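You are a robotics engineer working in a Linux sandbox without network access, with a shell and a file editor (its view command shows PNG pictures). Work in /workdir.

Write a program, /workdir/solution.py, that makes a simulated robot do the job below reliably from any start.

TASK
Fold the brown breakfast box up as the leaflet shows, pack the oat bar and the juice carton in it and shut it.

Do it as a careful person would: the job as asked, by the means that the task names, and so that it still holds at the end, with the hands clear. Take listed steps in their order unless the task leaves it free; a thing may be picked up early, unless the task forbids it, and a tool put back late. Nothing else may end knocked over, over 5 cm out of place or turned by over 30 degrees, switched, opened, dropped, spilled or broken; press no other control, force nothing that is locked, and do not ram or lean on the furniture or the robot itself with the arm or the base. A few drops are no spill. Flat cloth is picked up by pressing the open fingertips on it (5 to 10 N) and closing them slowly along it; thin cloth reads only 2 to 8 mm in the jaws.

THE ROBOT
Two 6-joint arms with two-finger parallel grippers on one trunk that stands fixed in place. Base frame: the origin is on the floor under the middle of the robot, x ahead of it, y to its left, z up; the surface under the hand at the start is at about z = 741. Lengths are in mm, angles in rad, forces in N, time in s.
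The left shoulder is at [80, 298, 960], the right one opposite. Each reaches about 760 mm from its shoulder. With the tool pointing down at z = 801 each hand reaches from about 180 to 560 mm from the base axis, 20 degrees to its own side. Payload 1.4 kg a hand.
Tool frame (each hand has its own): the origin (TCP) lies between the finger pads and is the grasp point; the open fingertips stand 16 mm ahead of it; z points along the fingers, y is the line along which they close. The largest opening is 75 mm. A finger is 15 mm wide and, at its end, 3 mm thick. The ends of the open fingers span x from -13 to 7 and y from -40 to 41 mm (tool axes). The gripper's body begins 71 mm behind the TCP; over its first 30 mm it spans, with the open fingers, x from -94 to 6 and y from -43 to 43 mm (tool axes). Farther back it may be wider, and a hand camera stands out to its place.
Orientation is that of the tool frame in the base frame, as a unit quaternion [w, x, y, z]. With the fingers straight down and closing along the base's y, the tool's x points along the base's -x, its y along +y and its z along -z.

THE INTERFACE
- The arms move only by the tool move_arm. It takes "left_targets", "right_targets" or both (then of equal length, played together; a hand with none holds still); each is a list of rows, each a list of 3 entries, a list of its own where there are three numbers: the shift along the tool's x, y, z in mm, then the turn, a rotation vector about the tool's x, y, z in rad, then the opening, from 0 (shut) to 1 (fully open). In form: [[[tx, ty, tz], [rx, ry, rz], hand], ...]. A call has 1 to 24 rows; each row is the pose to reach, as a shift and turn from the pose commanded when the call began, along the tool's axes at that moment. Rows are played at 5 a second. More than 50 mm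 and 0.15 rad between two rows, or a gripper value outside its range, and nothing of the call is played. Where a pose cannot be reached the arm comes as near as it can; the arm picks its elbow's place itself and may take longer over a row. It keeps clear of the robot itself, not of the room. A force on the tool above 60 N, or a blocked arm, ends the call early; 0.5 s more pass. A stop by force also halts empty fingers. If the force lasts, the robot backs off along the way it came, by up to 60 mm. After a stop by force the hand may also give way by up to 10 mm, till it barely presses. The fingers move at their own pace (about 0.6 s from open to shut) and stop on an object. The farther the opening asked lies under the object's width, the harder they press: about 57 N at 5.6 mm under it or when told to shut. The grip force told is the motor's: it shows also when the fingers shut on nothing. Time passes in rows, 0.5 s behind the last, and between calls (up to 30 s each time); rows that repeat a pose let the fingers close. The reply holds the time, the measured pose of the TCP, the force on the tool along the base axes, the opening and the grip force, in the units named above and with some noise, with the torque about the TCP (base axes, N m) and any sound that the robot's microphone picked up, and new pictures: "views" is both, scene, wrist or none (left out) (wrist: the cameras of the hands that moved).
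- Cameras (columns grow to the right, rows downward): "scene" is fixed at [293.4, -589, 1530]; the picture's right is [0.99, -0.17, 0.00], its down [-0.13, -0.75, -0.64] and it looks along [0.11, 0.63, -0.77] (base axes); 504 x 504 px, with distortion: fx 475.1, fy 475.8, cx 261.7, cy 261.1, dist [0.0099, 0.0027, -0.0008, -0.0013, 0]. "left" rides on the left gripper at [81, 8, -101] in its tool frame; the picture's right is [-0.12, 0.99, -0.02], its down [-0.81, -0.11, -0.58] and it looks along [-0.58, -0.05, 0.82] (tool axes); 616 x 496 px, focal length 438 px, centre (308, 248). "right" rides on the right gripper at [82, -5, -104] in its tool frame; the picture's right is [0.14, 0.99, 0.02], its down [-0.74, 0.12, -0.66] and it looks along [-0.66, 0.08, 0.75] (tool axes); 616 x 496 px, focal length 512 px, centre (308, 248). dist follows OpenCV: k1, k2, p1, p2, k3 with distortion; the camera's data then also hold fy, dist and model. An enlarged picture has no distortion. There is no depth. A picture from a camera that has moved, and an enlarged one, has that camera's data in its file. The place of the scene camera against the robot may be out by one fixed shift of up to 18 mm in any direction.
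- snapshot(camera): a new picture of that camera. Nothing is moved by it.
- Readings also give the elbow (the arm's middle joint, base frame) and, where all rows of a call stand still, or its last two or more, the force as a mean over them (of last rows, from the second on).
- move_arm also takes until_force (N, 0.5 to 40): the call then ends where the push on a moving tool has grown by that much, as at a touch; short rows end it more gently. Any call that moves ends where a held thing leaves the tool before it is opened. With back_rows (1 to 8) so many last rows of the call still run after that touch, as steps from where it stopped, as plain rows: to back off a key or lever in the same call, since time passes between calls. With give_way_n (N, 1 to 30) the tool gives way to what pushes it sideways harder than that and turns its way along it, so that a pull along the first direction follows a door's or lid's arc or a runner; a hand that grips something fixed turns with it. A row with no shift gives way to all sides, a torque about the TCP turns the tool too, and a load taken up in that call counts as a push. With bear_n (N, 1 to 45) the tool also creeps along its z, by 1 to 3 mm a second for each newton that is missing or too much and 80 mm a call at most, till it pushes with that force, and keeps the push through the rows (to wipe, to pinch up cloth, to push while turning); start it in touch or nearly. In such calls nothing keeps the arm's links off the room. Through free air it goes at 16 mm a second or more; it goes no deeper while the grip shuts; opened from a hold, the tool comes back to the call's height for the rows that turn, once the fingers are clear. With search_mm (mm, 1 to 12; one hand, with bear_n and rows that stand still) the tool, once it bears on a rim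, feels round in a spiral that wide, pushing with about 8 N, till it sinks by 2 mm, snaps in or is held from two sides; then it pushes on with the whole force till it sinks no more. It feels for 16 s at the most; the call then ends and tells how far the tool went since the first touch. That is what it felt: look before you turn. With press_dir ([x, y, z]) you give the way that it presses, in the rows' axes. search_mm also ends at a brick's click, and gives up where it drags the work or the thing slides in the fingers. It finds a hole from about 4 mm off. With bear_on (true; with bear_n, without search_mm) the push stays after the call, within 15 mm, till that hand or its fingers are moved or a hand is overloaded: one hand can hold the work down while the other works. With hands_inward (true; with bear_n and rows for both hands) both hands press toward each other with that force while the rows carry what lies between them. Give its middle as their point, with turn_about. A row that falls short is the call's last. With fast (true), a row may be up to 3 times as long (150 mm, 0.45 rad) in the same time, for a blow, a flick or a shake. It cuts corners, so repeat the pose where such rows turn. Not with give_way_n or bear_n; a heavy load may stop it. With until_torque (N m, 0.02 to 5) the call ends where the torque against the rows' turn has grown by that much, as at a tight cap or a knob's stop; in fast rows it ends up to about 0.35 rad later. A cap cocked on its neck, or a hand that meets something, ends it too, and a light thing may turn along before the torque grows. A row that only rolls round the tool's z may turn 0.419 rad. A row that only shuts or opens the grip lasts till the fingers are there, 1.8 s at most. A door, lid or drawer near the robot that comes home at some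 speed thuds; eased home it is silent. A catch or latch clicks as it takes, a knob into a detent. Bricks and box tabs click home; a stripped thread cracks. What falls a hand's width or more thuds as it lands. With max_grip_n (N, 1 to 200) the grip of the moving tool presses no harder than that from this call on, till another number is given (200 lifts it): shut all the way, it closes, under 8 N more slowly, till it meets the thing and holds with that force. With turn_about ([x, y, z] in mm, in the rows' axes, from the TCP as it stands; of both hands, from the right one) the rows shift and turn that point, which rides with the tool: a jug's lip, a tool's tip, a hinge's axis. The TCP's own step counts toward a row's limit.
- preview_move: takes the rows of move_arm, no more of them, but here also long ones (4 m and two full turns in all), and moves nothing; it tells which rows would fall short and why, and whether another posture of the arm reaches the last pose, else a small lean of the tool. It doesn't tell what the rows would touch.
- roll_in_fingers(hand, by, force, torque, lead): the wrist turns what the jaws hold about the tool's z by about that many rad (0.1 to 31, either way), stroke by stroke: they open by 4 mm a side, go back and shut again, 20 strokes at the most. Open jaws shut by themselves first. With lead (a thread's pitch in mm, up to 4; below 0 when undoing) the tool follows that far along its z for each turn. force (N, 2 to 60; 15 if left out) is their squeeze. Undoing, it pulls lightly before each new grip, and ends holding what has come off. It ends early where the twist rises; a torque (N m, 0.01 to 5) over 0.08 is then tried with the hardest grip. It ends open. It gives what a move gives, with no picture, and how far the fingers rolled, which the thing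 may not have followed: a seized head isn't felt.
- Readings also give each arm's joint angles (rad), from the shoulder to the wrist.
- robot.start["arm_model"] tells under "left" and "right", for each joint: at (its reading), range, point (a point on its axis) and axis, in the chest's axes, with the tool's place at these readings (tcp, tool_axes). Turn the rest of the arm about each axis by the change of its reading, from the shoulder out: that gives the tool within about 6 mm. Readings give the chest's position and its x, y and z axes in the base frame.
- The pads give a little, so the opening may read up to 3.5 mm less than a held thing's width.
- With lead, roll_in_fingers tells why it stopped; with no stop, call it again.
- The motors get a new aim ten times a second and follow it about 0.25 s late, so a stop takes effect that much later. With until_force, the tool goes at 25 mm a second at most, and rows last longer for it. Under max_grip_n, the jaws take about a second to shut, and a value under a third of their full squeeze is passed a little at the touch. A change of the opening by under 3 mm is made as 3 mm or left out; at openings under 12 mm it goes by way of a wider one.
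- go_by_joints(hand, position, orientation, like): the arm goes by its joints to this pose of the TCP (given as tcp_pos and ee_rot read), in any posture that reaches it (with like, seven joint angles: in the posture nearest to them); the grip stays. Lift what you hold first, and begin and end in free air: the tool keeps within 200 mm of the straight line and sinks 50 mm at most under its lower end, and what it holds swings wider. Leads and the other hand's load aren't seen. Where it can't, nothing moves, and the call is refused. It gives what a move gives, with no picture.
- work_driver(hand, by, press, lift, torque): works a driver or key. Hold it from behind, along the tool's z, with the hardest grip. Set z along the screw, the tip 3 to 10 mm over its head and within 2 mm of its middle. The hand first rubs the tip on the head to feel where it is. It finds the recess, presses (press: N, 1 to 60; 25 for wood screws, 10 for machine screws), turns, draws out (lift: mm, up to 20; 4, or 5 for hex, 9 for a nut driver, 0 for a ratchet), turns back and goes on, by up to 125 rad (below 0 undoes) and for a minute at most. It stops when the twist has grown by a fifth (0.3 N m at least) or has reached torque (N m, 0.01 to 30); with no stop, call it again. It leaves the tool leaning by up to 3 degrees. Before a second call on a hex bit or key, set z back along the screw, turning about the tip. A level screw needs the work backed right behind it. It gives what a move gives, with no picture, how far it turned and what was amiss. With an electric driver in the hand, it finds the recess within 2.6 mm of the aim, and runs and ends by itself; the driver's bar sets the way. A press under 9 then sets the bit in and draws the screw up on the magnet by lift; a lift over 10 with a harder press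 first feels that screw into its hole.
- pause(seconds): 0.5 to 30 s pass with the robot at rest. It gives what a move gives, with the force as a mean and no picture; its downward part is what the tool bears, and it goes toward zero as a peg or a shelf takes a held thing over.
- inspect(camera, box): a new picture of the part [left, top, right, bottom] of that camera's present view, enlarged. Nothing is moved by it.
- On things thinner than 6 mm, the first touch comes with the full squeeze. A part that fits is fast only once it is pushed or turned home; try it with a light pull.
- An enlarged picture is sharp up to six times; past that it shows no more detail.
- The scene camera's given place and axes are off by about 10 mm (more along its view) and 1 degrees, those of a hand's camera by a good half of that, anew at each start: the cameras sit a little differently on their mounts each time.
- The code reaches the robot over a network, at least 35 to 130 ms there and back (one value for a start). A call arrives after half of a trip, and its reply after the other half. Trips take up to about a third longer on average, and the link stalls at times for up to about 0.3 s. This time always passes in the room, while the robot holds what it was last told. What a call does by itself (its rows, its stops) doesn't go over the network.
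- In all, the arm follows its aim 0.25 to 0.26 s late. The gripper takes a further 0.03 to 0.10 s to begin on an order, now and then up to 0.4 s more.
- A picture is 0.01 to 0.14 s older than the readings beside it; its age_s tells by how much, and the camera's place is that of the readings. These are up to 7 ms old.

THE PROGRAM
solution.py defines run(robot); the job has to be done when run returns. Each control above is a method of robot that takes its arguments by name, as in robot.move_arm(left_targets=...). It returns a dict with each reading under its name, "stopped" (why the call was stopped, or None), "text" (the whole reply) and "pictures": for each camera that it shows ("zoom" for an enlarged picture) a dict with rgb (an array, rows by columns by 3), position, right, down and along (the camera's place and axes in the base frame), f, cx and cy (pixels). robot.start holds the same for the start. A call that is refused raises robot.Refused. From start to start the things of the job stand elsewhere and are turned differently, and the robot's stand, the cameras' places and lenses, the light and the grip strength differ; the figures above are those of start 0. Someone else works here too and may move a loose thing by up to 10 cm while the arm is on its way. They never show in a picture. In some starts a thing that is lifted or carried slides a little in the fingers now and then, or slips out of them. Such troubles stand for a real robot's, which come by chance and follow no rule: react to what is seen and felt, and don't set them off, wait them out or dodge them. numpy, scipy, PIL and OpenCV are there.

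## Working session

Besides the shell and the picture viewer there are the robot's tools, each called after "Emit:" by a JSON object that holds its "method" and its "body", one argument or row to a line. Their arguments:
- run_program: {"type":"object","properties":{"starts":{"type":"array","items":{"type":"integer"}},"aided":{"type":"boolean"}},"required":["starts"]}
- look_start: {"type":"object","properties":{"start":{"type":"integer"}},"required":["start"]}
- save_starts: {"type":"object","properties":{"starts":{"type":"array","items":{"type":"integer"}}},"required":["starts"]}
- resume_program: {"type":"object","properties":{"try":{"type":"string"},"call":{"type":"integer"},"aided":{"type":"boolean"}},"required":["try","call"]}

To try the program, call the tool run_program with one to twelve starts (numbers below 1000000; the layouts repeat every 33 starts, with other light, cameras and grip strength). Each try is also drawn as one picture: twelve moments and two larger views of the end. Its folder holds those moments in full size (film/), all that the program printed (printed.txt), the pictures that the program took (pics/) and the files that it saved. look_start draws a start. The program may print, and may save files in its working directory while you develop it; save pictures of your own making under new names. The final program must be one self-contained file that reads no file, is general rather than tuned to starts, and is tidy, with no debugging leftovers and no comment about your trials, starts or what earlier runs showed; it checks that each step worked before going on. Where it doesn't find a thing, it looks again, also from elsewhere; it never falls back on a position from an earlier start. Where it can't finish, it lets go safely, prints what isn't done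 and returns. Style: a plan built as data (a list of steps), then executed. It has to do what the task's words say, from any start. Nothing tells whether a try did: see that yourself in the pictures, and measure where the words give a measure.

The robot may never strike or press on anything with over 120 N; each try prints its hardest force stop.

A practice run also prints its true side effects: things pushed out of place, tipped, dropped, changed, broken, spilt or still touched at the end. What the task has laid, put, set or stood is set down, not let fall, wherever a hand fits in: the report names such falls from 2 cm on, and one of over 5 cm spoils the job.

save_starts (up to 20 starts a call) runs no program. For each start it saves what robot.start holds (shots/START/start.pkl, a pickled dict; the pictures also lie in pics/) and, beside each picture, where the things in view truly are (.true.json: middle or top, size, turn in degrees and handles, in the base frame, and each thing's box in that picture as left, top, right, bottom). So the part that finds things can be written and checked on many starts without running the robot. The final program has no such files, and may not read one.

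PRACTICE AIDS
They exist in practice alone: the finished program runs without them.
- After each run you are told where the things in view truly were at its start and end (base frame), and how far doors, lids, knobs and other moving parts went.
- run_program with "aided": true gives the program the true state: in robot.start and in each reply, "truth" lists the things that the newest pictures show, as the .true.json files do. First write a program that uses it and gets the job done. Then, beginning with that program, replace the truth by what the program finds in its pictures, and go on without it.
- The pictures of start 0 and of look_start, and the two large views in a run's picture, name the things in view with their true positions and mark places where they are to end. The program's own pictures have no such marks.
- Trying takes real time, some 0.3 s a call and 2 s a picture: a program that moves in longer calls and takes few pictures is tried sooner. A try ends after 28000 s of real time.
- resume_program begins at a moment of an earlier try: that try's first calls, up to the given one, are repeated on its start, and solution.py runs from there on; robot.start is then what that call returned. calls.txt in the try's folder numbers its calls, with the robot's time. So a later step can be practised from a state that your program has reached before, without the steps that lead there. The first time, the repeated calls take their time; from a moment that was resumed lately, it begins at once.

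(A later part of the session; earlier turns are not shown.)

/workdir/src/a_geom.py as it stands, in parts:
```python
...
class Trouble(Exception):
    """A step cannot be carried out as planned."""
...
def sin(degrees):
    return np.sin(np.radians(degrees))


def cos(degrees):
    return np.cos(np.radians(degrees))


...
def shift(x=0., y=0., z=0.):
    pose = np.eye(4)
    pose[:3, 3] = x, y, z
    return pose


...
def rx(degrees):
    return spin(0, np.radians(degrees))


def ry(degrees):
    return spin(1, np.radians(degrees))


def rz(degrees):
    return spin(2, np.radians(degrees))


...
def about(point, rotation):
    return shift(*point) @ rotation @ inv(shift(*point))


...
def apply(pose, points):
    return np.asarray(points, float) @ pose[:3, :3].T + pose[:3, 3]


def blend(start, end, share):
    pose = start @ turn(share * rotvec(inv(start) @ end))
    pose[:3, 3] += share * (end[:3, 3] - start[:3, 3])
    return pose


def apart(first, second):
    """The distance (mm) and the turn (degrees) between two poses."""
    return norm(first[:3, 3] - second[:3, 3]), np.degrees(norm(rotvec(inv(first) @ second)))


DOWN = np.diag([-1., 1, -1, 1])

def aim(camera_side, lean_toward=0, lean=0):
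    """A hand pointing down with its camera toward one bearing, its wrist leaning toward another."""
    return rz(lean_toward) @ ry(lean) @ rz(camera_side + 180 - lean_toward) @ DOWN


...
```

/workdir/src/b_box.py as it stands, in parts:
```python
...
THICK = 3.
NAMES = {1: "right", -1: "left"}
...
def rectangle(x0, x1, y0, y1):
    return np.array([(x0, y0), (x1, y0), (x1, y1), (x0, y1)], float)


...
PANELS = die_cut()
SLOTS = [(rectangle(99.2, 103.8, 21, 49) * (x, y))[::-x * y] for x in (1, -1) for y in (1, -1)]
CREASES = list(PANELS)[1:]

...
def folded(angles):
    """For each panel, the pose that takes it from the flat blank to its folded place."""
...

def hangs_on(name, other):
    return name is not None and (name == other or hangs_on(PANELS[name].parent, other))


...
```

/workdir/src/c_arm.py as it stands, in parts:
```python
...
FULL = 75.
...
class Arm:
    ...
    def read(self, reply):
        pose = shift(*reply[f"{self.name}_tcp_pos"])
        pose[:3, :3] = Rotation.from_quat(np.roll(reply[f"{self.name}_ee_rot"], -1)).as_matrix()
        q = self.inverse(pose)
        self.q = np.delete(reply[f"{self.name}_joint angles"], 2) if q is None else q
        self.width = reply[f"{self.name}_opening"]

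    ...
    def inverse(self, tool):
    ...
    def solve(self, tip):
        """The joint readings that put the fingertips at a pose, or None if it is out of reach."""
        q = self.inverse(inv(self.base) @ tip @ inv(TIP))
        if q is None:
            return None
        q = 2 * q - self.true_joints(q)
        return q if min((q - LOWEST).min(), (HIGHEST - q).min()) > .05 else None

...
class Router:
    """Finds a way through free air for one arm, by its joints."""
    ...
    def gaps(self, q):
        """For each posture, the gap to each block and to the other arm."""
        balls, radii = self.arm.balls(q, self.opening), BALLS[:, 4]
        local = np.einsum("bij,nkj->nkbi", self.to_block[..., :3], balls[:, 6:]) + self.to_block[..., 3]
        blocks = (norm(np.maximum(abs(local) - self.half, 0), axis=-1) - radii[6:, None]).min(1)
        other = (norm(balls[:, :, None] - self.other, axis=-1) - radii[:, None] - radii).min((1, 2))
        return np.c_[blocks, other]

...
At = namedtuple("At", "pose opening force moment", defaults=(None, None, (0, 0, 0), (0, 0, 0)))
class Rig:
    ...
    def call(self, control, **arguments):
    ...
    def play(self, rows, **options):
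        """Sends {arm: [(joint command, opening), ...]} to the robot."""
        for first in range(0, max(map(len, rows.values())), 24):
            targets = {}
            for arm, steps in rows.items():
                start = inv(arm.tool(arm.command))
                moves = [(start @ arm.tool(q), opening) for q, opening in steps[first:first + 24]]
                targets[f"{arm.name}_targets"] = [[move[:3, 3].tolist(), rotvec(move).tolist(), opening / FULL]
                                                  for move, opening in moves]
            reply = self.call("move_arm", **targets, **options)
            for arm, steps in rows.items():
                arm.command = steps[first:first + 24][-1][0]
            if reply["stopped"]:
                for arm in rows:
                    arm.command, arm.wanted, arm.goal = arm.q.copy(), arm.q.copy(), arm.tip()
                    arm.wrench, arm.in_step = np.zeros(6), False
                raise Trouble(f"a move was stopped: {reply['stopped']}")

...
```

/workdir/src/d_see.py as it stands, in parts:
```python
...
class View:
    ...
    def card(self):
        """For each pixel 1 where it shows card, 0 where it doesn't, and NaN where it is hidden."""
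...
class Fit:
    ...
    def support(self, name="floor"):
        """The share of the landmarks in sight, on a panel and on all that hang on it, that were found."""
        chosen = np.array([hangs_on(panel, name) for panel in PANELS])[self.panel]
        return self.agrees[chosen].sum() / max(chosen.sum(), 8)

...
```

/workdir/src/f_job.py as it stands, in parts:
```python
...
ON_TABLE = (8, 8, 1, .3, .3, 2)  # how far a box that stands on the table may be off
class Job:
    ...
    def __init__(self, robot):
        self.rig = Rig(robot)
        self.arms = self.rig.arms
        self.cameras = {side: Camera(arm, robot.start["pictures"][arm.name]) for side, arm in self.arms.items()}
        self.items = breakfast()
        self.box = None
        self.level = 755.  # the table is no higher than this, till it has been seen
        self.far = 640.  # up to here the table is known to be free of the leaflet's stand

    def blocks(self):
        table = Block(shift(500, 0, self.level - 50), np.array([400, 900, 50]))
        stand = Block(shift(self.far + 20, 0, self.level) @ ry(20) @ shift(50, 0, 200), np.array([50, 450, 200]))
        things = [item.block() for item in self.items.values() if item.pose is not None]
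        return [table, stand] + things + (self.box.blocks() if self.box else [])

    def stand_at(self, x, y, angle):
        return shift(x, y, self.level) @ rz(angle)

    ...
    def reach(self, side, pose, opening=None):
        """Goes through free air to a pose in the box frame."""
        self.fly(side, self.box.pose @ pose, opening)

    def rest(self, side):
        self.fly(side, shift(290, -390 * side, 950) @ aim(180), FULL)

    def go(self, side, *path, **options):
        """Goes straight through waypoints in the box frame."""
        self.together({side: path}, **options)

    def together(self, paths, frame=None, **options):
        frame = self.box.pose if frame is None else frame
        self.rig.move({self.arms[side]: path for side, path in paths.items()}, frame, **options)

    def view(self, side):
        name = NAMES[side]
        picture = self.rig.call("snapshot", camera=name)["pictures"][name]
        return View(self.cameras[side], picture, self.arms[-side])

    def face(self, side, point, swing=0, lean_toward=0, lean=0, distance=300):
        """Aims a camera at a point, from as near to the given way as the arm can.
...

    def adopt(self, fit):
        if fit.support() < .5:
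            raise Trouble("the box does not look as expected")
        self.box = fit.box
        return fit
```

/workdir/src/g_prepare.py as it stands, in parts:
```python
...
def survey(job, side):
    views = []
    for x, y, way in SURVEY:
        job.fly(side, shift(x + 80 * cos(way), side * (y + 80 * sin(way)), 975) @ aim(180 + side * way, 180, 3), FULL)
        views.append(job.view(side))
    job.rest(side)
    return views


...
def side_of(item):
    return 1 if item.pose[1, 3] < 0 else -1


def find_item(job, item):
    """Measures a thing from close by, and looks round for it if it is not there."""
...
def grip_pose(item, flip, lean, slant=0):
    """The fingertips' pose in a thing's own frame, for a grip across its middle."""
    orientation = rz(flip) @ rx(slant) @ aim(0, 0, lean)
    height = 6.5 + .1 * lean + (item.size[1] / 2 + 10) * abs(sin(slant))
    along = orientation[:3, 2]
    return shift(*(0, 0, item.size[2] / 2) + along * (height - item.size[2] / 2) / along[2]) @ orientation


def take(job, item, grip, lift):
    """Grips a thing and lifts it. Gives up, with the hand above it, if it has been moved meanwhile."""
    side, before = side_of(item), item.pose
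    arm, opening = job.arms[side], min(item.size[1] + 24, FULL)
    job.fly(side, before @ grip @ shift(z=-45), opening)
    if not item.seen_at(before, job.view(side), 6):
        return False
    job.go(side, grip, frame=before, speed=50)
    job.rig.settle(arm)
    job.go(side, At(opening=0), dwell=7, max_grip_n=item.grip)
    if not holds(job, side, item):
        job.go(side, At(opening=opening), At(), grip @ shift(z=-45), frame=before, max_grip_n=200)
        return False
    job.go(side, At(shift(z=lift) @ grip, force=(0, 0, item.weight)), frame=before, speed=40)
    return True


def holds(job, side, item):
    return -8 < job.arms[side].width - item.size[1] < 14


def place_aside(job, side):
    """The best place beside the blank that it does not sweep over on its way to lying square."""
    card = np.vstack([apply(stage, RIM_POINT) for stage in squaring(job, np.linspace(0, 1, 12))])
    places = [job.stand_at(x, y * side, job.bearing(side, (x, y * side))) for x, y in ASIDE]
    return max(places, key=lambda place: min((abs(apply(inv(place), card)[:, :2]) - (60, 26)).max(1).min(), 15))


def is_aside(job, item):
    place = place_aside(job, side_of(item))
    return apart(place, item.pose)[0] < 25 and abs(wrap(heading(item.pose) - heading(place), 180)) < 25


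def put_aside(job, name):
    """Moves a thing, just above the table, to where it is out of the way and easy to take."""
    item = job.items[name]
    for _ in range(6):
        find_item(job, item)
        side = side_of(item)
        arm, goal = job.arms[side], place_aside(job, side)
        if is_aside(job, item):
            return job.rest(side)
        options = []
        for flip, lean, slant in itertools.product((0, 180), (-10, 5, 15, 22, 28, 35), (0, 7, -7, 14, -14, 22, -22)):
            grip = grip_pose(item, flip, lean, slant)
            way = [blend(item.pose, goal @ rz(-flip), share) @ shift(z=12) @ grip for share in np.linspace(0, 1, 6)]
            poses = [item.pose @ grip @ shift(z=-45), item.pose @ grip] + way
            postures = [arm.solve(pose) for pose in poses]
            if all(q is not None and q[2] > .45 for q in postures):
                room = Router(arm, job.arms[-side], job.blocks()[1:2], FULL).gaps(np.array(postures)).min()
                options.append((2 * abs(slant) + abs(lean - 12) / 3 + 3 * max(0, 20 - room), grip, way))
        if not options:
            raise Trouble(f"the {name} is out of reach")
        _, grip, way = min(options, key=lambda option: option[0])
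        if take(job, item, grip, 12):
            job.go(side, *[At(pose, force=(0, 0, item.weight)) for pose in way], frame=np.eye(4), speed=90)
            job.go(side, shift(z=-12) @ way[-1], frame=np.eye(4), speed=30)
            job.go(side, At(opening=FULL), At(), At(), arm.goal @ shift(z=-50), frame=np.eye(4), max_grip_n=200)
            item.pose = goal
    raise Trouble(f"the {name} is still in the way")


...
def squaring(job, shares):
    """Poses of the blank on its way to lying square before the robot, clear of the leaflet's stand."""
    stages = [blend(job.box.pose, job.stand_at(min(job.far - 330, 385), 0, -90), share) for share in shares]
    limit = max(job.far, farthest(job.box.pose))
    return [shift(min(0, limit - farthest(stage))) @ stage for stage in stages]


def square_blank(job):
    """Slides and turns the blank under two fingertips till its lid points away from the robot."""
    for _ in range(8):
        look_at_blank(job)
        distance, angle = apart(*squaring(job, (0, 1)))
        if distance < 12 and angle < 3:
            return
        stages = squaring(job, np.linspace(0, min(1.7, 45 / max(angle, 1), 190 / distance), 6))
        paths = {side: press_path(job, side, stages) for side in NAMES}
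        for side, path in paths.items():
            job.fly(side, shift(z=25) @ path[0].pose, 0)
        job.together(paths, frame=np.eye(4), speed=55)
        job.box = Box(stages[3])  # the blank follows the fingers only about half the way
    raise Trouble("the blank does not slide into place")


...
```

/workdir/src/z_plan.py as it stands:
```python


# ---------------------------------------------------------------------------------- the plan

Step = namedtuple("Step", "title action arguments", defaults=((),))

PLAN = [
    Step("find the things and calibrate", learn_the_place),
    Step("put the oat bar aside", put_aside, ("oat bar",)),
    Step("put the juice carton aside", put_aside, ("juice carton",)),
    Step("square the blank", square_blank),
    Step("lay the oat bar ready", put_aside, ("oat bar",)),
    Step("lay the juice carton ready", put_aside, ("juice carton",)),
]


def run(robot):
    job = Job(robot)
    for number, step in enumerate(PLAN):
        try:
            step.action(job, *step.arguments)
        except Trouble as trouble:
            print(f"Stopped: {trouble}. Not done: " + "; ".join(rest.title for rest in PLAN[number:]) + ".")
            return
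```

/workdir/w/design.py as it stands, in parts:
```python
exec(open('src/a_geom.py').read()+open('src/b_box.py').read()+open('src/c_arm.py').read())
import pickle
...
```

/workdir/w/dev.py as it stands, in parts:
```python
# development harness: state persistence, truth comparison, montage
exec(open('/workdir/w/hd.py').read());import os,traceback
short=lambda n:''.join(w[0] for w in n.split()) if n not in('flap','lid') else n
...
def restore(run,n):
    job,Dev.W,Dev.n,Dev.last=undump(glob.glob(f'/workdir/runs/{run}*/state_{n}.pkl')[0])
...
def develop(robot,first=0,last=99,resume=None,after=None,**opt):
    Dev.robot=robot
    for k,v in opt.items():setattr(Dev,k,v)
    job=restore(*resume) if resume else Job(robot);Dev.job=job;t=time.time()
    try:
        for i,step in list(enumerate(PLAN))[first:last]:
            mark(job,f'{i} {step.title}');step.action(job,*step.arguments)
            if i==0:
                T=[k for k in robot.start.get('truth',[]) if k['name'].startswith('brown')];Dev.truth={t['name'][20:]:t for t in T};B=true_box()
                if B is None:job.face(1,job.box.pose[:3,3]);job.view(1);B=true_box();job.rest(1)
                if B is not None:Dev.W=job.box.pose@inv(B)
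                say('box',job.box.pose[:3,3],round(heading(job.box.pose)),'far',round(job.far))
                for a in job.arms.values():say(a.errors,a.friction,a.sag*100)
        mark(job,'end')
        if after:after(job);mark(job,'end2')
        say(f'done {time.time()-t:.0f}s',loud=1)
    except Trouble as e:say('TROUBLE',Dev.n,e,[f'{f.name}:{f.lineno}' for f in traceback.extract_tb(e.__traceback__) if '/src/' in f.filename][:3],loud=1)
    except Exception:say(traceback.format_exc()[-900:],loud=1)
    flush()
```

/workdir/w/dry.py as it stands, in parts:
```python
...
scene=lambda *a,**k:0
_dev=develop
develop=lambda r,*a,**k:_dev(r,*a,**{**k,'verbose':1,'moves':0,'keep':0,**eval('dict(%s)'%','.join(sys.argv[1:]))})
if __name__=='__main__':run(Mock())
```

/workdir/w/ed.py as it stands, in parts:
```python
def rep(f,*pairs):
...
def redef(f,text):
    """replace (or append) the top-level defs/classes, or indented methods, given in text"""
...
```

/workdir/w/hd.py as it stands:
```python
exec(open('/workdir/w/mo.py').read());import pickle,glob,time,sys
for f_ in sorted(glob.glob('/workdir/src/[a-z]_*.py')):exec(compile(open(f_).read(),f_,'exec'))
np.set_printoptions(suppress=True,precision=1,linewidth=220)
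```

Emit:
{"method": "run_program", "body": {
  "starts": [1,6],
  "aided": true
}}

```text
start 1: the program ran to its end; ended at 387 s after 192 calls; force stops 0; side effects: none; picture: runs/069_start1/film.png
truly, at the start (base frame, mm): brown breakfast box middle [406.0, 180.0, 744.0], turned -158.0 degrees; oat bar middle [510.0, 419.0, 751.0], turned -18.0 degrees; brown breakfast box inside top [408.0, 176.0, 746.0], turned -158.0 degrees; juice carton middle [273.0, -47.0, 758.0], turned -89.0 degrees; brown breakfast box right lid wing middle [367.0, -53.0, 744.0], turned to 0.0 degrees (shut 90.0, open 0.0); brown breakfast box right front ear middle [244.0, 222.0, 744.0], turned to -0.0 degrees (shut 90.0, open 0.0); brown breakfast box tuck flap middle [517.0, -95.0, 744.0], turned to -0.0 degrees (shut 90.0, open 0.0); brown breakfast box front wall middle [369.0, 273.0, 744.0], turned to 0.0 degrees (shut 90.0, open 0.0); brown breakfast box lid middle [481.0, -6.0, 744.0], turned to 0.0 degrees (shut 90.0, open 0.0)
truly, at the end (base frame, mm): brown breakfast box middle [406.0, 180.0, 744.0], turned -158.0 degrees; oat bar middle [515.0, 440.0, 751.0], turned 17.0 degrees; brown breakfast box inside top [408.0, 176.0, 746.0], turned -158.0 degrees; juice carton middle [273.0, -47.0, 758.0], turned -89.0 degrees; brown breakfast box front wall middle [369.0, 273.0, 744.0], turned to 0.0 degrees (shut 90.0, open 0.0); brown breakfast box right lid wing middle [367.0, -53.0, 744.0], turned to 0.0 degrees (shut 90.0, open 0.0); brown breakfast box right front ear middle [244.0, 222.0, 744.0], turned to -0.0 degrees (shut 90.0, open 0.0); brown breakfast box left front ear middle [494.0, 323.0, 744.0], turned to -0.0 degrees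 (shut 90.0, open 0.0); brown breakfast box right back ear middle [318.0, 37.0, 744.0], turned to 0.0 degrees (shut 90.0, open 0.0); brown breakfast box tuck flap middle [517.0, -95.0, 744.0], turned to -0.0 degrees (shut 90.0, open 0.0); brown breakfast box right outer wall middle [274.0, 127.0, 744.0], turned to -0.0 degrees (shut 90.0, open 0.0); brown breakfast box right wall top middle [239.0, 112.0, 744.0], turned to -0.0 degrees (shut 90.0, open 0.0); brown breakfast box right inner wall middle [204.0, 99.0, 744.0], turned to -0.0 degrees (shut 90.0, open 0.0); brown breakfast box lid middle [481.0, -6.0, 744.0], turned to 0.0 degrees (shut 90.0, open 0.0); brown breakfast box left outer wall middle [539.0, 233.0, 744.0], turned to 0.0 degrees (shut 90.0, open 0.0); brown breakfast box left wall top middle [574.0, 247.0, 744.0], turned to 0.0 degrees (shut 90.0, open 0.0)
truly, parts that move: brown breakfast box right lid wing turns from 90 (shut) to 0 (open) degrees: 0 at the start, 0 to 0 on the way, 0 at the end; brown breakfast box right front ear turns from 90 (shut) to 0 (open) degrees: -0 at the start, -0 to -0 on the way, -0 at the end; brown breakfast box tuck flap turns from 90 (shut) to 0 (open) degrees: -0 at the start, -0 to -0 on the way, -0 at the end; brown breakfast box front wall turns from 90 (shut) to 0 (open) degrees: 0 at the start, 0 to 0 on the way, 0 at the end; brown breakfast box lid turns from 90 (shut) to 0 (open) degrees: 0 at the start, 0 to 0 on the way, 0 at the end; brown breakfast box left front ear turns from 90 (shut) to 0 (open) degrees: -0 at the start, -0 to -0 on the way, -0 at the end; brown breakfast box right outer wall turns from 90 (shut) to 0 (open) degrees: -0 at the start, -0 to -0 on the way, -0 at the end; brown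 breakfast box right wall top turns from 90 (shut) to 0 (open) degrees: -0 at the start, -0 to -0 on the way, -0 at the end
TROUBLE 192 the juice carton is not to be found ['put_aside:136', 'find_item:88']

start 6: the program ran to its end; ended at 254 s after 113 calls; force stops 0; side effects: none; picture: runs/069_start6/film.png
truly, at the start (base frame, mm): brown breakfast box middle [405.0, 51.0, 734.0], turned -86.0 degrees; oat bar middle [398.0, 422.0, 742.0], turned -111.0 degrees; brown breakfast box inside top [409.0, 51.0, 735.0], turned -86.0 degrees; juice carton middle [639.0, -189.0, 748.0], turned -176.0 degrees; brown breakfast box left front ear middle [297.0, 179.0, 734.0], turned to -0.0 degrees (shut 90.0, open 0.0); brown breakfast box left outer wall middle [396.0, 194.0, 734.0], turned to 0.0 degrees (shut 90.0, open 0.0); brown breakfast box left wall top middle [393.0, 231.0, 734.0], turned to 0.0 degrees (shut 90.0, open 0.0); brown breakfast box left inner wall middle [391.0, 269.0, 734.0], turned to 0.0 degrees (shut 90.0, open 0.0); brown breakfast box front wall middle [304.0, 45.0, 734.0], turned to 0.0 degrees (shut 90.0, open 0.0); brown breakfast box left back ear middle [496.0, 192.0, 734.0], turned to 0.0 degrees (shut 90.0, open 0.0); brown breakfast box back wall middle [506.0, 57.0, 734.0], turned to -0.0 degrees (shut 90.0, open 0.0); brown breakfast box right inner wall middle [418.0, -167.0, 734.0], turned to 0.0 degrees (shut 90.0, open 0.0); brown breakfast box right front ear middle [314.0, -90.0, 734.0], turned to -0.0 degrees (shut 90.0, open 0.0); brown breakfast box right outer wall middle [414.0, -92.0, 734.0], turned to 0.0 degrees (shut 90.0, open 0.0); brown breakfast box right wall top middle [416.0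, -130.0, 734.0], turned to 0.0 degrees (shut 90.0, open 0.0); brown breakfast box left lid wing middle [598.0, 186.0, 734.0], turned to 0.0 degrees (shut 90.0, open 0.0)
truly, at the end (base frame, mm): brown breakfast box middle [405.0, 51.0, 734.0], turned -86.0 degrees; oat bar middle [594.0, 334.0, 742.0], turned -176.0 degrees; brown breakfast box inside top [409.0, 51.0, 735.0], turned -86.0 degrees; juice carton middle [650.0, -188.0, 748.0], turned -176.0 degrees; brown breakfast box right back ear middle [513.0, -77.0, 734.0], turned to 0.0 degrees (shut 90.0, open 0.0); brown breakfast box right inner wall middle [418.0, -167.0, 734.0], turned to 0.0 degrees (shut 90.0, open 0.0); brown breakfast box right outer wall middle [414.0, -92.0, 734.0], turned to 0.0 degrees (shut 90.0, open 0.0); brown breakfast box lid middle [605.0, 64.0, 734.0], turned to 0.0 degrees (shut 90.0, open 0.0); brown breakfast box tuck flap middle [700.0, 70.0, 734.0], turned to -0.0 degrees (shut 90.0, open 0.0); brown breakfast box left inner wall middle [391.0, 269.0, 734.0], turned to 0.0 degrees (shut 90.0, open 0.0); brown breakfast box back wall middle [506.0, 57.0, 734.0], turned to -0.0 degrees (shut 90.0, open 0.0); brown breakfast box left wall top middle [393.0, 231.0, 734.0], turned to 0.0 degrees (shut 90.0, open 0.0); brown breakfast box left front ear middle [297.0, 179.0, 734.0], turned to -0.0 degrees (shut 90.0, open 0.0); brown breakfast box left outer wall middle [396.0, 194.0, 734.0], turned to 0.0 degrees (shut 90.0, open 0.0); leaflet middle [849.0, 74.0, 865.0], turned -87.0 degrees; brown breakfast box right front ear middle [314.0, -90.0, 734.0], turned to -0.0 degrees (shut 90.0, open 0.0)
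truly, parts that move: brown breakfast box left front ear turns from 90 (shut) to 0 (open) degrees: -0 at the start, -0 to -0 on the way, -0 at the end; brown breakfast box left outer wall turns from 90 (shut) to 0 (open) degrees: 0 at the start, 0 to 0 on the way, 0 at the end; brown breakfast box left wall top turns from 90 (shut) to 0 (open) degrees: 0 at the start, 0 to 0 on the way, 0 at the end; brown breakfast box left inner wall turns from 90 (shut) to 0 (open) degrees: 0 at the start, 0 to 0 on the way, 0 at the end; brown breakfast box front wall turns from 90 (shut) to 0 (open) degrees: 0 at the start, 0 to 0 on the way, 0 at the end; brown breakfast box left back ear turns from 90 (shut) to 0 (open) degrees: 0 at the start, 0 to 0 on the way, 0 at the end; brown breakfast box back wall turns from 90 (shut) to 0 (open) degrees: -0 at the start, -0 to -0 on the way, -0 at the end; brown breakfast box right inner wall turns from 90 (shut) to 0 (open) degrees: 0 at the start, 0 to 0 on the way, 0 at the end
TROUBLE 113 a move was stopped: stopped in row 2 (right hand): the held thing left the tool; the commanded pose is now the measured one ['put_aside:153', 'take:112', 'go:46']
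```

```bash
cd /workdir; for f in runs/069*/log.txt; do grep -v '^\[' $f | cut -c1-170; done
```

```text
== 0: 0 find the things and calibrate
box [408.5 179.1 745.7] -158 far 671
== 82: 1 put the oat bar aside
   i 86 oat bar 0.7 [512.2 417.7] 162 [103.9  35.6  17.6] ERR [ 0.5 -0.5  0.3] -1 true size [106.0, 37.0, 17.0]
   i 100 oat bar 0.7 [517.6 438.7] 17 [103.8  35.5  17.6] ERR [ 0.9 -0.5  0.3] -1 true size [106.0, 37.0, 17.0]
== 101: 2 put the juice carton aside
   i 107 juice carton 1.0 [275.9 -46.3] -179 [76.1 44.3 30. ] ERR [ 0.1  2.1 -0.5] 0 true size [45.0, 76.0, 31.0]
   !! 110 ["right hand out of reach, approached as far as the arm can: row 3 (row 3: the arm would meet the robot's body; short by 4.0 mm and 0.0 rad)"] 
   !! 111 ["right hand out of reach, approached as far as the arm can: row 1 (row 1: the arm would meet the robot's body; short by 23.0 mm and 0.017 rad)"] 
   !! 112 ["right hand out of reach, approached as far as the arm can: row 1 (row 1: the arm would meet the robot's body; short by 22.0 mm and 0.0 rad)"] 
   i 122 juice carton inf [ 585. -335.] 176 [76.1 44.3 30. ] ERR [ 309.2 -286.7   -0.5] -5 true size [45.0, 76.0, 31.0]
   !! 125 ['right hand out of reach, approached as far as the arm can: row 4 (row 4: joint 4 at its end (1 is at the shoulder); short by 4.0 mm and 0.035 rad)'] 
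   !! 129 ['right hand out of reach, approached as far as the arm can: row 7 (row 7: joint 4 at its end (1 is at the shoulder); short by 19.0 mm and 0.035 rad)'] 
   !! 131 ['right hand out of reach, approached as far as the arm can: row 2 (row 2: joint 4 at its end (1 is at the shoulder); short by 7.0 mm and 0.035 rad)'] 
   i 148 juice carton 1.1 [276.6 -44.3] 0 [78.4 45.6 30.6] ERR [ 0.8  4.  -0.2] -1 true size [45.0, 76.0, 31.0]
   !! 151 ["right hand out of reach, approached as far as the arm can: row 2 (row 2: the arm would meet the robot's body; short by 6.0 mm and 0.017 rad)"] 
   !! 153 ['right hand out of reach, approached as far as the arm can: row 20 (row 20: joint 6 at its end (1 is at the shoulder); short by 4.0 mm and 0.105 rad)'] 
   i 155 juice carton 9.0 [321.  -52.7] 5 [81.7 30.7 47.6] ERR [45.3 -4.4  8.3] 4 true size [45.0, 76.0, 31.0]
   !! 156 ["right hand out of reach, approached as far as the arm can: row 10 (row 10: the arm would meet the robot's body; short by 8.0 mm and 0.122 rad)"] 
   !! 158 ["right hand out of reach, approached as far as the arm can: row 2 (row 2: the arm would meet the robot's body; short by 5.0 mm and 0.07 rad)"] 
   i 160 juice carton 9.0 [ 408.2 -453.1] 67 [86.5 50.3 31.1] ERR [ 132.4 -404.7    0.1] 65 true size [45.0, 76.0, 31.0]
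   !! 161 ["right hand out of reach, approached as far as the arm can: row 7 (row 7: the arm would meet the robot's body; short by 16.0 mm and 0.035 rad)"] 
   !! 164 ['right hand out of reach, approached as far as the arm can: row 20 (row 20: joint 6 at its end (1 is at the shoulder); short by 5.0 mm and 0.105 rad)'] 
   i 166 juice carton 9.0 [ 205.1 -440.8] 1 [91.9 34.5 52.7] ERR [ -70.7 -392.4   10.8] 0 true size [45.0, 76.0, 31.0]
   !! 167 ["right hand out of reach, approached as far as the arm can: row 8 (row 8: the arm would meet the robot's body; short by 6.0 mm and 0.035 rad)"] 
   !! 170 ["right hand out of reach, approached as far as the arm can: row 2 (row 2: the arm would meet the robot's body; short by 4.0 mm and 0.07 rad)"] 
   i 172 juice carton inf [ 205.1 -440.8] 1 [91.9 34.5 52.7] ERR [ -70.7 -392.4   10.8] 0 true size [45.0, 76.0, 31.0]
   !! 173 ["right hand out of reach, approached as far as the arm can: row 1 (row 1: the arm would meet the robot's body; short by 6.0 mm and 0.052 rad)"] 
   !! 175 ["right hand out of reach, approached as far as the arm can: row 2 (row 2: the arm would meet the robot's body; short by 5.0 mm and 0.07 rad)"] 
   !! 177 ["right hand out of reach, approached as far as the arm can: row 2 (row 2: the arm would meet the robot's body; short by 3.0 mm and 0.017 rad)"] 
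   !! 183 ["right hand out of reach, approached as far as the arm can: row 15 (row 15: the arm would meet the robot's body; short by 3.0 mm and 0.035 rad)"] 
TROUBLE 192 the juice carton is not to be found ['put_aside:136', 'find_item:88']
== 0: 0 find the things and calibrate
box [391.9  53.2 738.7] -86 far 732
== 82: 1 put the oat bar aside
   i 87 oat bar 0.5 [383.3 423.1] 69 [110.2  37.7  17.9] ERR [ 1.3 -1.  -0.6] -0 true size [113.0, 39.0, 18.0]
   i 101 oat bar 0.6 [581.9 337. ] -176 [111.4  38.1  18.4] ERR [ 3.2 -0.9 -0.3] -0 true size [113.0, 39.0, 18.0]
== 102: 2 put the juice carton aside
   i 106 juice carton 1.0 [ 627.9 -184.9] 95 [85.8 49.9 30.7] ERR [-0.6 -0.2 -0.2] 1 true size [52.0, 88.0, 30.0]
   !! 113 ['stopped in row 2 (right hand): the held thing left the tool; the commanded pose is now the measured one'] stopped in row 2 (right hand): the held thing left t
TROUBLE 113 a move was stopped: stopped in row 2 (right hand): the held thing left the tool; the commanded pose is now the measured one ['put_aside:153', 'take:112', 'go:
```

```bash
cd /workdir && cat > /tmp/a.py <<'E'
exec(open('/workdir/w/dev.py').read())
for run,n,p,size in(('069_start1',101,(275.9,-46.3,-179),(76,44.3,30)),('069_start6',102,(627.9,-184.9,95),(86,50,30.7))):
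  job=restore(run,n);item=job.items['juice carton'];item.pose=job.stand_at(*p);item.size=np.array(size);side=1;arm=job.arms[1];goal=place_aside(job,1);O=[]
  for flip, lean, slant in itertools.product((0, 180), (-25,-10, 5, 15, 22, 28, 35), (0, 7, -7, 14, -14, 22, -22)):
    grip = grip_pose(item, flip, lean, slant)
    way = [blend(item.pose, goal @ rz(-flip), share) @ shift(z=12) @ grip for share in np.linspace(0, 1, 6)]
    postures = [arm.solve(pose) for pose in [item.pose @ grip @ shift(z=-45), item.pose @ grip@shift(z=-18),item.pose @ grip] + way]
    if all(q is not None and q[2] > .45 for q in postures):
        g=Router(arm, job.arms[-side], job.blocks()[1:2], FULL).gaps(np.array(postures));O.append((2 * abs(slant) + abs(lean - 12) / 3 + 3 * max(0, 20 - g.min()),flip,lean,slant,g[:4,0]))
  for o in sorted(O,key=lambda o:o[0])[:3]:print(o)
E
python /tmp/a.py; sed -n '108,113p' runs/069_start1/calls.txt | cut -c1-300
```

```text
(np.float64(107.98840989556948), 0, 15, 0, array([ 11.8, -14.3, -15.6, -15.7]))
(np.float64(114.33333333333333), 0, 22, 0, array([ -4.8, -17. , -17. , -17. ]))
(np.float64(116.33333333333333), 0, 28, 0, array([-17., -17., -17., -17.]))
(29.0, 0, 15, -14, array([348.1, 343.5, 340.8, 344.1]))
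(29.0, 180, 15, 14, array([348.9, 343. , 339.5, 342.9]))
(31.333333333333332, 0, 22, -14, array([344.8, 340.9, 338.5, 341.6]))
108 248.7 s move_arm
109 248.7 s snapshot
110 249.9 s move_arm
111 250.7 s move_arm
112 251.5 s move_arm
113 253.7 s move_arm
```

```bash
cd /workdir && cat > /tmp/e.py <<'E'
exec(open('/workdir/w/ed.py').read())
rep('b_box.py','''SLOTS = [(rectangle(99.2, 103.8, 21, 49) * (x, y))[::-x * y] for x in (1, -1) for y in (1, -1)]
''','','def hangs_on','''def swung(name, *angles):
    """The same for one panel, given the angles of the creases from the floor out to it."""
    return folded(dict(zip([other for other in CREASES if hangs_on(name, other)], angles)))[name]


def hangs_on''')
rep('c_arm.py','''            if reply["stopped"]:
''','''            if reply["stopped"] or "out of reach" in reply["text"]:
''',"{reply['stopped']}","{reply['stopped'] or 'out of reach'}")
rep('g_prepare.py','''    job.go(side, At(opening=0), dwell=7, max_grip_n=item.grip)
    if not holds(job, side, item):
        job.go(side, At(opening=opening), At(), grip @ shift(z=-45), frame=before, max_grip_n=200)
        return False
    job.go(side, At(shift(z=lift) @ grip, force=(0, 0, item.weight)), frame=before, speed=40)
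''','''    job.go(side, At(opening=0), dwell=7, max_grip_n=item.grip)
    if not holds(job, side, item):
        job.let_go(side, opening, 45)
        return False
''','def take(job, item, grip, lift)','def take(job, item, grip)','Grips a thing and lifts it.','Grips a thing.',
'''        job.rest(side)
        camera.arm''','''        job.rest(side)
        camera.arm''')
redef('g_prepare.py','''
def put_aside(job, name):
    """Moves a thing, just above the table, to where it is out of the way and easy to take."""
    item = job.items[name]
    for _ in range(7):
        find_item(job, item)
        side = side_of(item)
        if is_aside(job, item):
            return job.rest(side)
        grip, places, lift = way_aside(job, item, side)
        if take(job, item, grip):
            carried = [At(place @ shift(z=lift) @ grip, force=(0, 0, item.weight * bool(lift))) for place in places]
            job.go(side, carried[0], *carried, frame=BASE, speed=80)
            job.go(side, places[-1] @ grip, frame=BASE, speed=30)
            job.let_go(side, FULL, 50)
            item.pose = places[-1]
    raise Trouble(f"the {name} is still in the way")
''')
rep('g_prepare.py','def put_aside','''def way_aside(job, item, side):
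    """A grip, and the places and height by which it takes a thing aside or, failing that, nearer to hand.

    A thing that can only be gripped askew is not lifted, but slid.
    """
    arm, options = job.arms[side], []
    router = Router(arm, job.arms[-side], job.blocks()[1:2], FULL)
    for flip, lean, slant in itertools.product((0, 180), (-22, -10, 5, 15, 22, 28, 35), (0, 7, -7, 14, -14, 21, -21)):
        grip, handy = grip_pose(item, flip, lean, slant), job.stand_at(440, -300 * side, 180 - flip)
        distance, angle = apart(item.pose, handy)
        goals = [(40, blend(item.pose, handy, 1 / max(1, distance / 110, angle / 60)))]
        goals += [(0, place_aside(job, side) @ rz(-flip))] * (abs(slant) < 10)
        for cost, goal in goals:
            places = [blend(item.pose, goal, share) for share in np.linspace(0, 1, 6)]
            postures = [arm.solve(place @ grip @ shift(z=-back)) for place in places for back in (0, 50)]
            if all(q is not None and q[2] > .45 for q in postures):
                room = router.gaps(np.array(postures)).min()
                cost += 2 * abs(slant) + abs(lean - 12) / 3 + max(0, 20 - room)
                options += [(cost, grip, places, 12 * (abs(slant) < 10))] * bool(room > 0)
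    if not options:
        raise Trouble(f"the {item.name} is out of reach")
    return min(options, key=lambda option: option[0])[1:]


def put_aside''','frame=np.eye(4), speed=55','frame=BASE, speed=55','(item.size[1] / 2 + 10) * abs(sin(slant))','item.size[1] / 2 * abs(sin(slant))')
rep('a_geom.py','DOWN = np','BASE = np.eye(4)\nDOWN = np')
rep('c_arm.py','frame=np.eye(4), speed','frame, speed')
rep('f_job.py','''    def view(self''','''    def pinch(self, *sides):
        """Shuts the fingers on card."""
        self.together({side: [At(opening=0)] for side in sides}, dwell=3, max_grip_n=200)
        self.check_pinch(*sides)

    def check_pinch(self, *sides):
        for side in sides:
            if self.arms[side].width < 1.3:
                raise Trouble(f"the {NAMES[side]} hand does not hold the card")

    def let_go(self, side, opening=25, back=70):
        """Unloads a hand, opens it and draws it back along its fingers."""
        arm = self.arms[side]
        self.go(side, At(), At(opening=opening), At(), At(), arm.goal @ shift(z=-back),
                frame=BASE, speed=80, max_grip_n=200)
        if self.holder == side:
            self.holder = None

    def view(self''','''        self.box = None
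''','''        self.box = None
        self.holder = None  # the side whose hand holds the box
''')
redef('f_job.py','''
    def look(self, side, point=(0, 0, 30), creases=None, ways=((0, 0, 15),), loose=ON_TABLE):
        """Finds the box anew, aiming a camera at a point of it. `creases` tells how far each may be off."""
        views = [self.view(side) for way in ways if self.face(side, apply(self.box.pose, point), *way)]
        return self.refit(views or [self.view(side)], creases, loose)
''')
rep('f_job.py','    def adopt','''    def refit(self, views, creases=None, loose=ON_TABLE):
        creases = creases or {}
        fit = Fit(self.box, views, loose, creases)
        if min(map(fit.support, ["floor", *creases])) < .75:
            steps = {name: spread / 1.5 for name, spread in creases.items()}
            if fit.support() < .6:
                steps = {"x": 25, "y": 25, "turn": 6, **steps}
            fit = max(fit, Fit(search(self.box, views, steps), views, loose, creases), key=lambda fit: fit.agrees.sum())
        return self.adopt(fit)

    def adopt''')
rep('z_plan.py',''']


def run''','''    Step("raise the back wall", raise_back_wall),
    Step("raise the front wall", raise_front_wall),
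    Step("crease the front wall", crease_front_wall),
]


def run''')
E
python /tmp/e.py
cat > src/h_walls.py <<'E'


# ------------------------------------------------------------------- the front and back walls

X, Y, Z = np.eye(3)


def one_finger(point, orientation, toward, opening, force=(0, 0, 0)):
    """The waypoint that puts one fingertip at a point: of the two, the one that lies toward a direction."""
    jaw = np.sign(orientation[:3, 1] @ toward)
    return At(shift(*point) @ orientation @ shift(y=-jaw * opening / 2), opening, force)


def edge_grip(x, y, wrist, camera):
    """A pinch on the flat blank, with the wrist and the camera toward two bearings at right angles."""
    return shift(x, y, THICK / 2) @ aim(camera, wrist, 90)


def tilted(side, angle):
    """Lifts one side of the box by turning it about the floor's other side."""
    return about((-108 * side, 0, 0), ry(-angle * side))


def flick_ear(job, push):
    """Lifts the right back ear off the table, by pushing a fingertip on its edge and drawing it up."""
    def at(point, force=(0, 0, 0)):
        return one_finger(point, aim(-90, 0, 10), X, 50, force)

    edge = np.array([167, 96, 0.])
    job.reach(1, at(edge + (5, 0, 30)).pose, 50)
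    job.go(1, at(edge + (5, 0, 6)), at(edge + 4 * X, -1.5 * Z), *[at(edge, (-push, 0, up)) for up in (-2.5, -1, 0, 1)],
           speed=30)
    folds = [swung("right back ear", 0, angle) for angle in (12, 24, 36, 48, 60)]
    job.go(1, *[at(apply(fold, edge), fold[:3, :3] @ (-push, 0, 1)) for fold in folds],
           at(edge + (-15, 0, 55)), at(edge + (10, 0, 70)), speed=60)
    job.box.angles["right back ear"] = 20


def take_back_ear(job):
    """Pinches the right back ear while the left hand holds the blank down. Gives the grip on the flat wall."""
    ear, angles = "right back ear", job.box.angles
    pin = shift(-40, 15, THICK) @ aim(200, 200, 20)
    job.reach(-1, shift(z=25) @ pin, FULL)
    job.go(-1, pin, At(force=-4 * Z), speed=60)
    for push in (5.5, 7, 8.5, 6.5, 8):
        if angles[ear] < 14 and angles["back wall"] < 15:
            job.go(-1, At(force=-4 * push * Z))
            flick_ear(job, push)
            job.look(1, (110, 60, 0), {ear: 15}, ((-50, 0, 25),))
    if angles[ear] < 14 and angles["back wall"] < 15:
        raise Trouble("the ear does not come off the table")

    orientation, wall = aim(-90, 0, 45) @ ry(22), swung("back wall", angles["back wall"])
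    points = [((185, 103, 35), 36), ((180, 103, 7), 36), ((148, 103, 7), 36)]
    points += [(apply(swung(ear, 0, angle), (105 + out, 103, 0)), opening)
               for out, angle, opening in ((42, 25, 36), (38, 45, 30), (16, 45, 20), (16, 45, 12))]
    path = [one_finger(point, orientation, X, opening) for point, opening in points]
    grip = shift(*apply(swung(ear, 0, 45), (121, 103, THICK / 2))) @ orientation
    job.reach(1, wall @ path[0].pose, 36)
    job.go(1, *path, At(grip, 0), frame=job.box.pose @ wall, speed=80, dwell=3)
    job.go(-1, At(), shift(z=40) @ pin)
    angles[ear] = 45
    job.check_pinch(1)
    return grip


def raise_back_wall(job):
    """The right hand draws the back wall up by its ear; the left takes it over and keeps it upright."""
    def hold(angle, out=0):
        return swung("back wall", angle) @ edge_grip(-92, 99.5, 134, 44) @ shift(z=-out)

    job.look(1, (60, 40, 0), {"back wall": 3, "right back ear": 3})
    grip = take_back_ear(job)
    job.reach(-1, shift(-260, -30, 110) @ aim(-110))
    job.go(1, *[swung("back wall", angle) @ grip for angle in np.linspace(job.box.angles["back wall"], 66, 7)])
    job.box.angles["back wall"], job.box.pose = 64, job.stand_at(390, -25, -78)
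    job.go(1, swung("back wall", 66) @ grip, speed=60)
    job.look(-1, (-70, 60, 30), {"back wall": 6, "right back ear": 8, "lid": 2})

    angle = job.box.angles["back wall"]
    job.reach(-1, hold(angle, 95), 40)
    job.go(-1, hold(angle))
    job.pinch(-1)
    job.holder = -1
    job.let_go(1)
    job.together({-1: [hold(between) for between in np.linspace(angle, 94, 4)],
                  1: [shift(260, 0, 120) @ aim(-60, -20, 35)]})
    job.box.pose = job.stand_at(475, -25, -83)
    job.box.angles.update({"back wall": 92, "right back ear": 22})
    job.go(-1, hold(94), speed=50)
    arm = job.arms[-1]
    arm.trim = arm.wanted - arm.q
    job.go(-1, hold(94), At(force=-Z))
    job.look(1, (60, 0, 30), {"back wall": 5, "right back ear": 8, "lid": 2})
    if job.box.angles["back wall"] < 85:
        raise Trouble("the back wall is not upright")


def raise_front_wall(job):
    """The left hand tips the box, so that the right can pinch the front ear and draw the wall up by it."""
    def grip(wall, ear, out=0):
        return swung("right front ear", wall, ear) @ edge_grip(127, -102.5, -42, -132) @ shift(z=-out)

    held, tilt = inv(job.box.pose) @ job.arms[-1].goal, tilted(1, 8)
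    job.reach(1, tilt @ shift(60, 0, 30) @ grip(0, 40), 50)
    job.together({-1: [tilt @ held], 1: [At(), tilt @ shift(50, 0, -14) @ grip(0, 40)]})
    job.go(1, tilt @ shift(8, 0, -14) @ grip(0, 40), At(tilt @ shift(z=-6) @ grip(0, 40), 24),
           At(tilt @ grip(0, 40), 0), speed=50, dwell=3)
    job.together({-1: [At(held, force=-2 * Z)], 1: [grip(0, 52)]}, speed=60)
    job.check_pinch(1, -1)
    job.go(1, *[At(grip(wall, np.interp(wall, (0, 40, 80, 105), (52, 35, -10, -5))), force=-2 * Z)
                for wall in np.linspace(0, 105, 8)])
    job.go(1, grip(80, 0), grip(60, 5), speed=80)
    job.let_go(1)
    job.box.angles.update({"front wall": 52, "right front ear": 0})
    job.look(1, (60, -30, 30), {"front wall": 10, "right front ear": 12, "back wall": 3})
    if job.box.angles["front wall"] < 35:
        raise Trouble("the front wall did not come up")


def crease_front_wall(job):
    """Presses the front wall far over, so that it stands upright when it has sprung back."""
    def pose(y, z, lean):
        return shift(-35, y, z) @ ry(12) @ aim(0, -90, lean)

    def on_wall(angle):
        return pose(*apply(swung("front wall", angle), (0, -122.5, -1.5))[1:], np.interp(angle, (40, 140), (25, 12)))

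    def push(angle):
        return np.interp(angle, (50, 90, 138, 142, 150), (0, 3.5, 6, 10, 20)) * apply(rx(-min(angle, 150)), Z)

    def press(angles, speed):
        job.together({1: [At(on_wall(angle), force=push(angle)) for angle in angles],
                      -1: [At(force=(0, min(0, .5 - push(angle) @ (0, 1, .4 * (angle > 90))), -1)) for angle in angles]},
                     speed=speed)

    job.reach(1, pose(-135, 100, 15), 0)
    job.go(1, pose(-130, 25, 22))
    press((55, 65, 78, 90, 100, 110, 120, 130, 138), 60)
    press((142, 150, 160), 40)
    job.rig.call("pause", seconds=15)
    press((130, 115), 50)
    job.together({1: [on_wall(angle) for angle in (100, 85, 70, 60)] + [pose(-110, 120, 15)], -1: [At(force=-Z)]}, speed=50)
    job.box.angles.update({"front wall": 97, "right front ear": -43, "left front ear": -43})
    job.look(1, (60, -30, 30), {"front wall": 8, "right front ear": 15, "left front ear": 15, "back wall": 3})
    if job.box.angles["front wall"] < 86:
        raise Trouble("the front wall does not stay upright")
E
cat > /tmp/a.py <<'E'
exec(open('/workdir/w/hd.py').read())
def old(sx,sy,beta,d,r,cam=1):
    a=np.array([sx,0,0.]);t=np.array([0,sy,0.]);u=cos(beta)*a+sin(beta)*t;x=cam*(cos(beta)*t-sin(beta)*a)
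    return np.c_[np.array([x,np.cross(-u,x),-u]).T,a*(105+d)+t*(66.5+r)+[0,0,1.5]]
print(abs(old(-1,1,46,-13,33)-edge_grip(-92,99.5,134,44)[:3]).max(),abs(old(1,-1,42,22,36)-edge_grip(127,-102.5,-42,-132)[:3]).max())
E
python /tmp/a.py; timeout 500 python w/dry.py 2>&1 | sed -n '/6 raise/,$p'
```

```text
2.220446049250313e-16 8.647692935563563e-17
== 162: 6 raise the back wall
   # 164 0.88/186 moved [ 0.1 -0.1 -0.1] 0.1 
  gap 166 l ['take_back_ear:44'] table:0f2@1.0 f:-2f2@1.0
  gap 167 l ['take_back_ear:47'] table:-5f2@1.0 f:-3f4@0.7
  gap 169 r ['flick_ear:31'] table:-1f2@0.7 rbe:-3f2@0.7
  gap 170 r ['flick_ear:34'] table:3f2@0.0 rbe:1f2@0.0
   # 172 0.93/174 moved [-0.  -0.2  0.2] -0.0  rbe=19
TROUBLE 172 the right arm cannot reach [ 484. -172.  787.] ['raise_back_wall:73', 'take_back_ear:59', 'reach:40']
```

```bash
cd /workdir && cat > w/sc.py <<'E'
exec(open('/workdir/w/dev.py').read())
job=restore('069_start6',102)
def margin(side,B,poses):
    a=job.arms[side];out=(9,0)
    for P in poses:
        q=a.inverse(inv(a.base)@B@(P.pose if isinstance(P,At) else P)@inv(TIP))
        if q is None:return (-9,'far')
        m=np.r_[q-LOWEST-[0,0,.3,0,0,0],HIGHEST-q];out=min(out,(m.min(),'-+'[m.argmin()//6]+str(m.argmin()%6+1)))
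    return out
def scan(side,poses,xs,ys,yaws):
    for yaw in yaws:
        for y in ys:print(yaw,y,*['%d:%5.2f%s'%(x,*margin(side,job.stand_at(x,y,yaw),poses)) for x in xs])
E
cat > /tmp/a.py <<'E'
exec(open('/workdir/w/sc.py').read())
ear='right back ear'
for t in(22,30,14):
  o=aim(-90, 0, 45) @ ry(t);print(t,o[:3,2])
  points = [((185, 103, 35), 36), ((180, 103, 7), 36), ((148, 103, 7), 36)]
  grip = shift(*apply(swung(ear, 0, 45), (121, 103, THICK / 2))) @ o
  print('in');scan(1,[one_finger(p,o,X,w) for p,w in points]+[grip],(300,330,360,385),(0,40),(-90,-82))
  print('up');scan(1,[swung('back wall',a)@grip for a in (20,40,66)],(300,330,360,385),(0,40),(-90,-82))
E
python /tmp/a.py
```

```text
22 [-0.7 -0.4 -0.7]
in
-90 0 300: 0.17+4 330:-0.01+4 360:-9.00far 385:-9.00far
-90 40 300: 0.25+4 330: 0.07+4 360:-9.00far 385:-9.00far
-82 0 300:-0.19+4 330:-9.00far 360:-9.00far 385:-9.00far
-82 40 300:-0.17+4 330:-9.00far 360:-9.00far 385:-9.00far
up
-90 0 300: 0.46+3 330: 0.59+3 360: 0.66+4 385: 0.54+4
-90 40 300: 0.51+3 330: 0.63+3 360: 0.73+4 385: 0.60+4
-82 0 300: 0.61+3 330: 0.54+4 360: 0.37+4 385:-9.00far
-82 40 300: 0.65+3 330: 0.59+4 360: 0.41+4 385:-9.00far
30 [-0.6 -0.5 -0.6]
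in
-90 0 300:-0.13+4 330:-9.00far 360:-9.00far 385:-9.00far
-90 40 300:-0.08+4 330:-9.00far 360:-9.00far 385:-9.00far
-82 0 300:-9.00far 330:-9.00far 360:-9.00far 385:-9.00far
-82 40 300:-9.00far 330:-9.00far 360:-9.00far 385:-9.00far
up
-90 0 300: 0.60+3 330: 0.49+4 360: 0.32+4 385: 0.06-3
-90 40 300: 0.64+3 330: 0.54+4 360: 0.37+4 385:-9.00far
-82 0 300: 0.39+4 330: 0.20+4 360:-9.00far 385:-9.00far
-82 40 300: 0.42+4 330: 0.21+4 360:-9.00far 385:-9.00far
14 [-0.7 -0.2 -0.7]
in
-90 0 300: 0.44+4 330: 0.32+4 360: 0.15+4 385:-9.00far
-90 40 300: 0.54+4 330: 0.41+4 360: 0.25+4 385:-9.00far
-82 0 300: 0.19+4 330:-0.04+4 360:-9.00far 385:-9.00far
-82 40 300: 0.25+4 330: 0.02+4 360:-9.00far 385:-9.00far
up
-90 0 300: 0.35+3 330: 0.47+3 360: 0.60+3 385: 0.70+3
-90 40 300: 0.40+3 330: 0.51+3 360: 0.64+3 385: 0.74+3
-82 0 300: 0.49+3 330: 0.62+3 360: 0.73+4 385: 0.60+4
-82 40 300: 0.53+3 330: 0.66+3 360: 0.78-5 385: 0.61-3
```

```bash
cd /workdir && cat > /tmp/e.py <<'E'
exec(open('/workdir/w/ed.py').read())
rep('g_prepare.py','min(job.far - 330, 385), 0, -90','min(job.far - 330, 325), 10, -91')
rep('h_walls.py','@ ry(22)','@ ry(16)')
rep('/workdir/w/dev.py','''Dev.job=job;t=time.time()
''','''Dev.job=job;t=time.time()
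    if 'before' in opt:opt['before'](job)
''')
rep('/workdir/w/dry.py',"_dev=develop\n",'''def ready(x0):
    def f(job):
        job.far=x0+330;job.box=Box(job.stand_at(x0,10,-91))
        for s,i in zip((-1,1),job.items.values()):i.pose=place_aside(job,s)
    return f
_dev=develop
''')
E
python /tmp/e.py; timeout 500 python w/dry.py "first=6,resume=('069_start6',102),before=ready(300)" 2>&1 | cut -c1-150
```

```text
== 102: 6 raise the back wall
   # 104 0.89/210 moved [ 0.   0.  -0.1] 0.1 
  gap 106 l ['take_back_ear:44'] table:1f2@1.0 f:-2f2@1.0
  gap 107 l ['take_back_ear:47'] table:-3f2@1.0 f:-3f4@1.0
  gap 109 r ['flick_ear:31'] table:-1f2@0.5 rbe:-2f2@0.7
  gap 110 r ['flick_ear:34'] table:3f2@0.0 rbe:1f2@0.0
   # 112 0.93/185 moved [ 0.  -0.2  0.1] 0.0  rbe=19
  gap 115 r ['take_back_ear:60'] table:4f2@0.3 rbe:-4f14@0.4
  gap 116 l ['take_back_ear:61'] table:-2f2@0.1 f:-3f4@0.1
  gap 118 r ['raise_back_wall:75'] rbe:2f2@0.0
  gap 119 r ['raise_back_wall:77'] rbe:3f2@1.0
Traceback (most recent call last):
  File "<string>", line 102, in develop
  File "/workdir/src/h_walls.py", line 78, in raise_back_wall
    job.look(-1, (-70, 60, 30), {"back wall": 6, "right back ear": 8, "lid": 2})
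    ~~~~~~~~^^^^^^^^^^^^^^^^^^^^^^^^^^^^^^^^^^^^^^^^^^^^^^^^^^^^^^^^^^^^^^^^^^^^
  File "/workdir/src/f_job.py", line 95, in look
    return self.refit(views or [self.view(side)], creases, loose)
           ~~~~~~~~~~^^^^^^^^^^^^^^^^^^^^^^^^^^^^^^^^^^^^^^^^^^^^
  File "/workdir/src/f_job.py", line 104, in refit
    fit = max(fit, Fit(search(self.box, views, steps), views, loose, creases), key=lambda fit: fit.agrees.sum())
                       ^^^^^^
NameError: name 'search' is not defined
```

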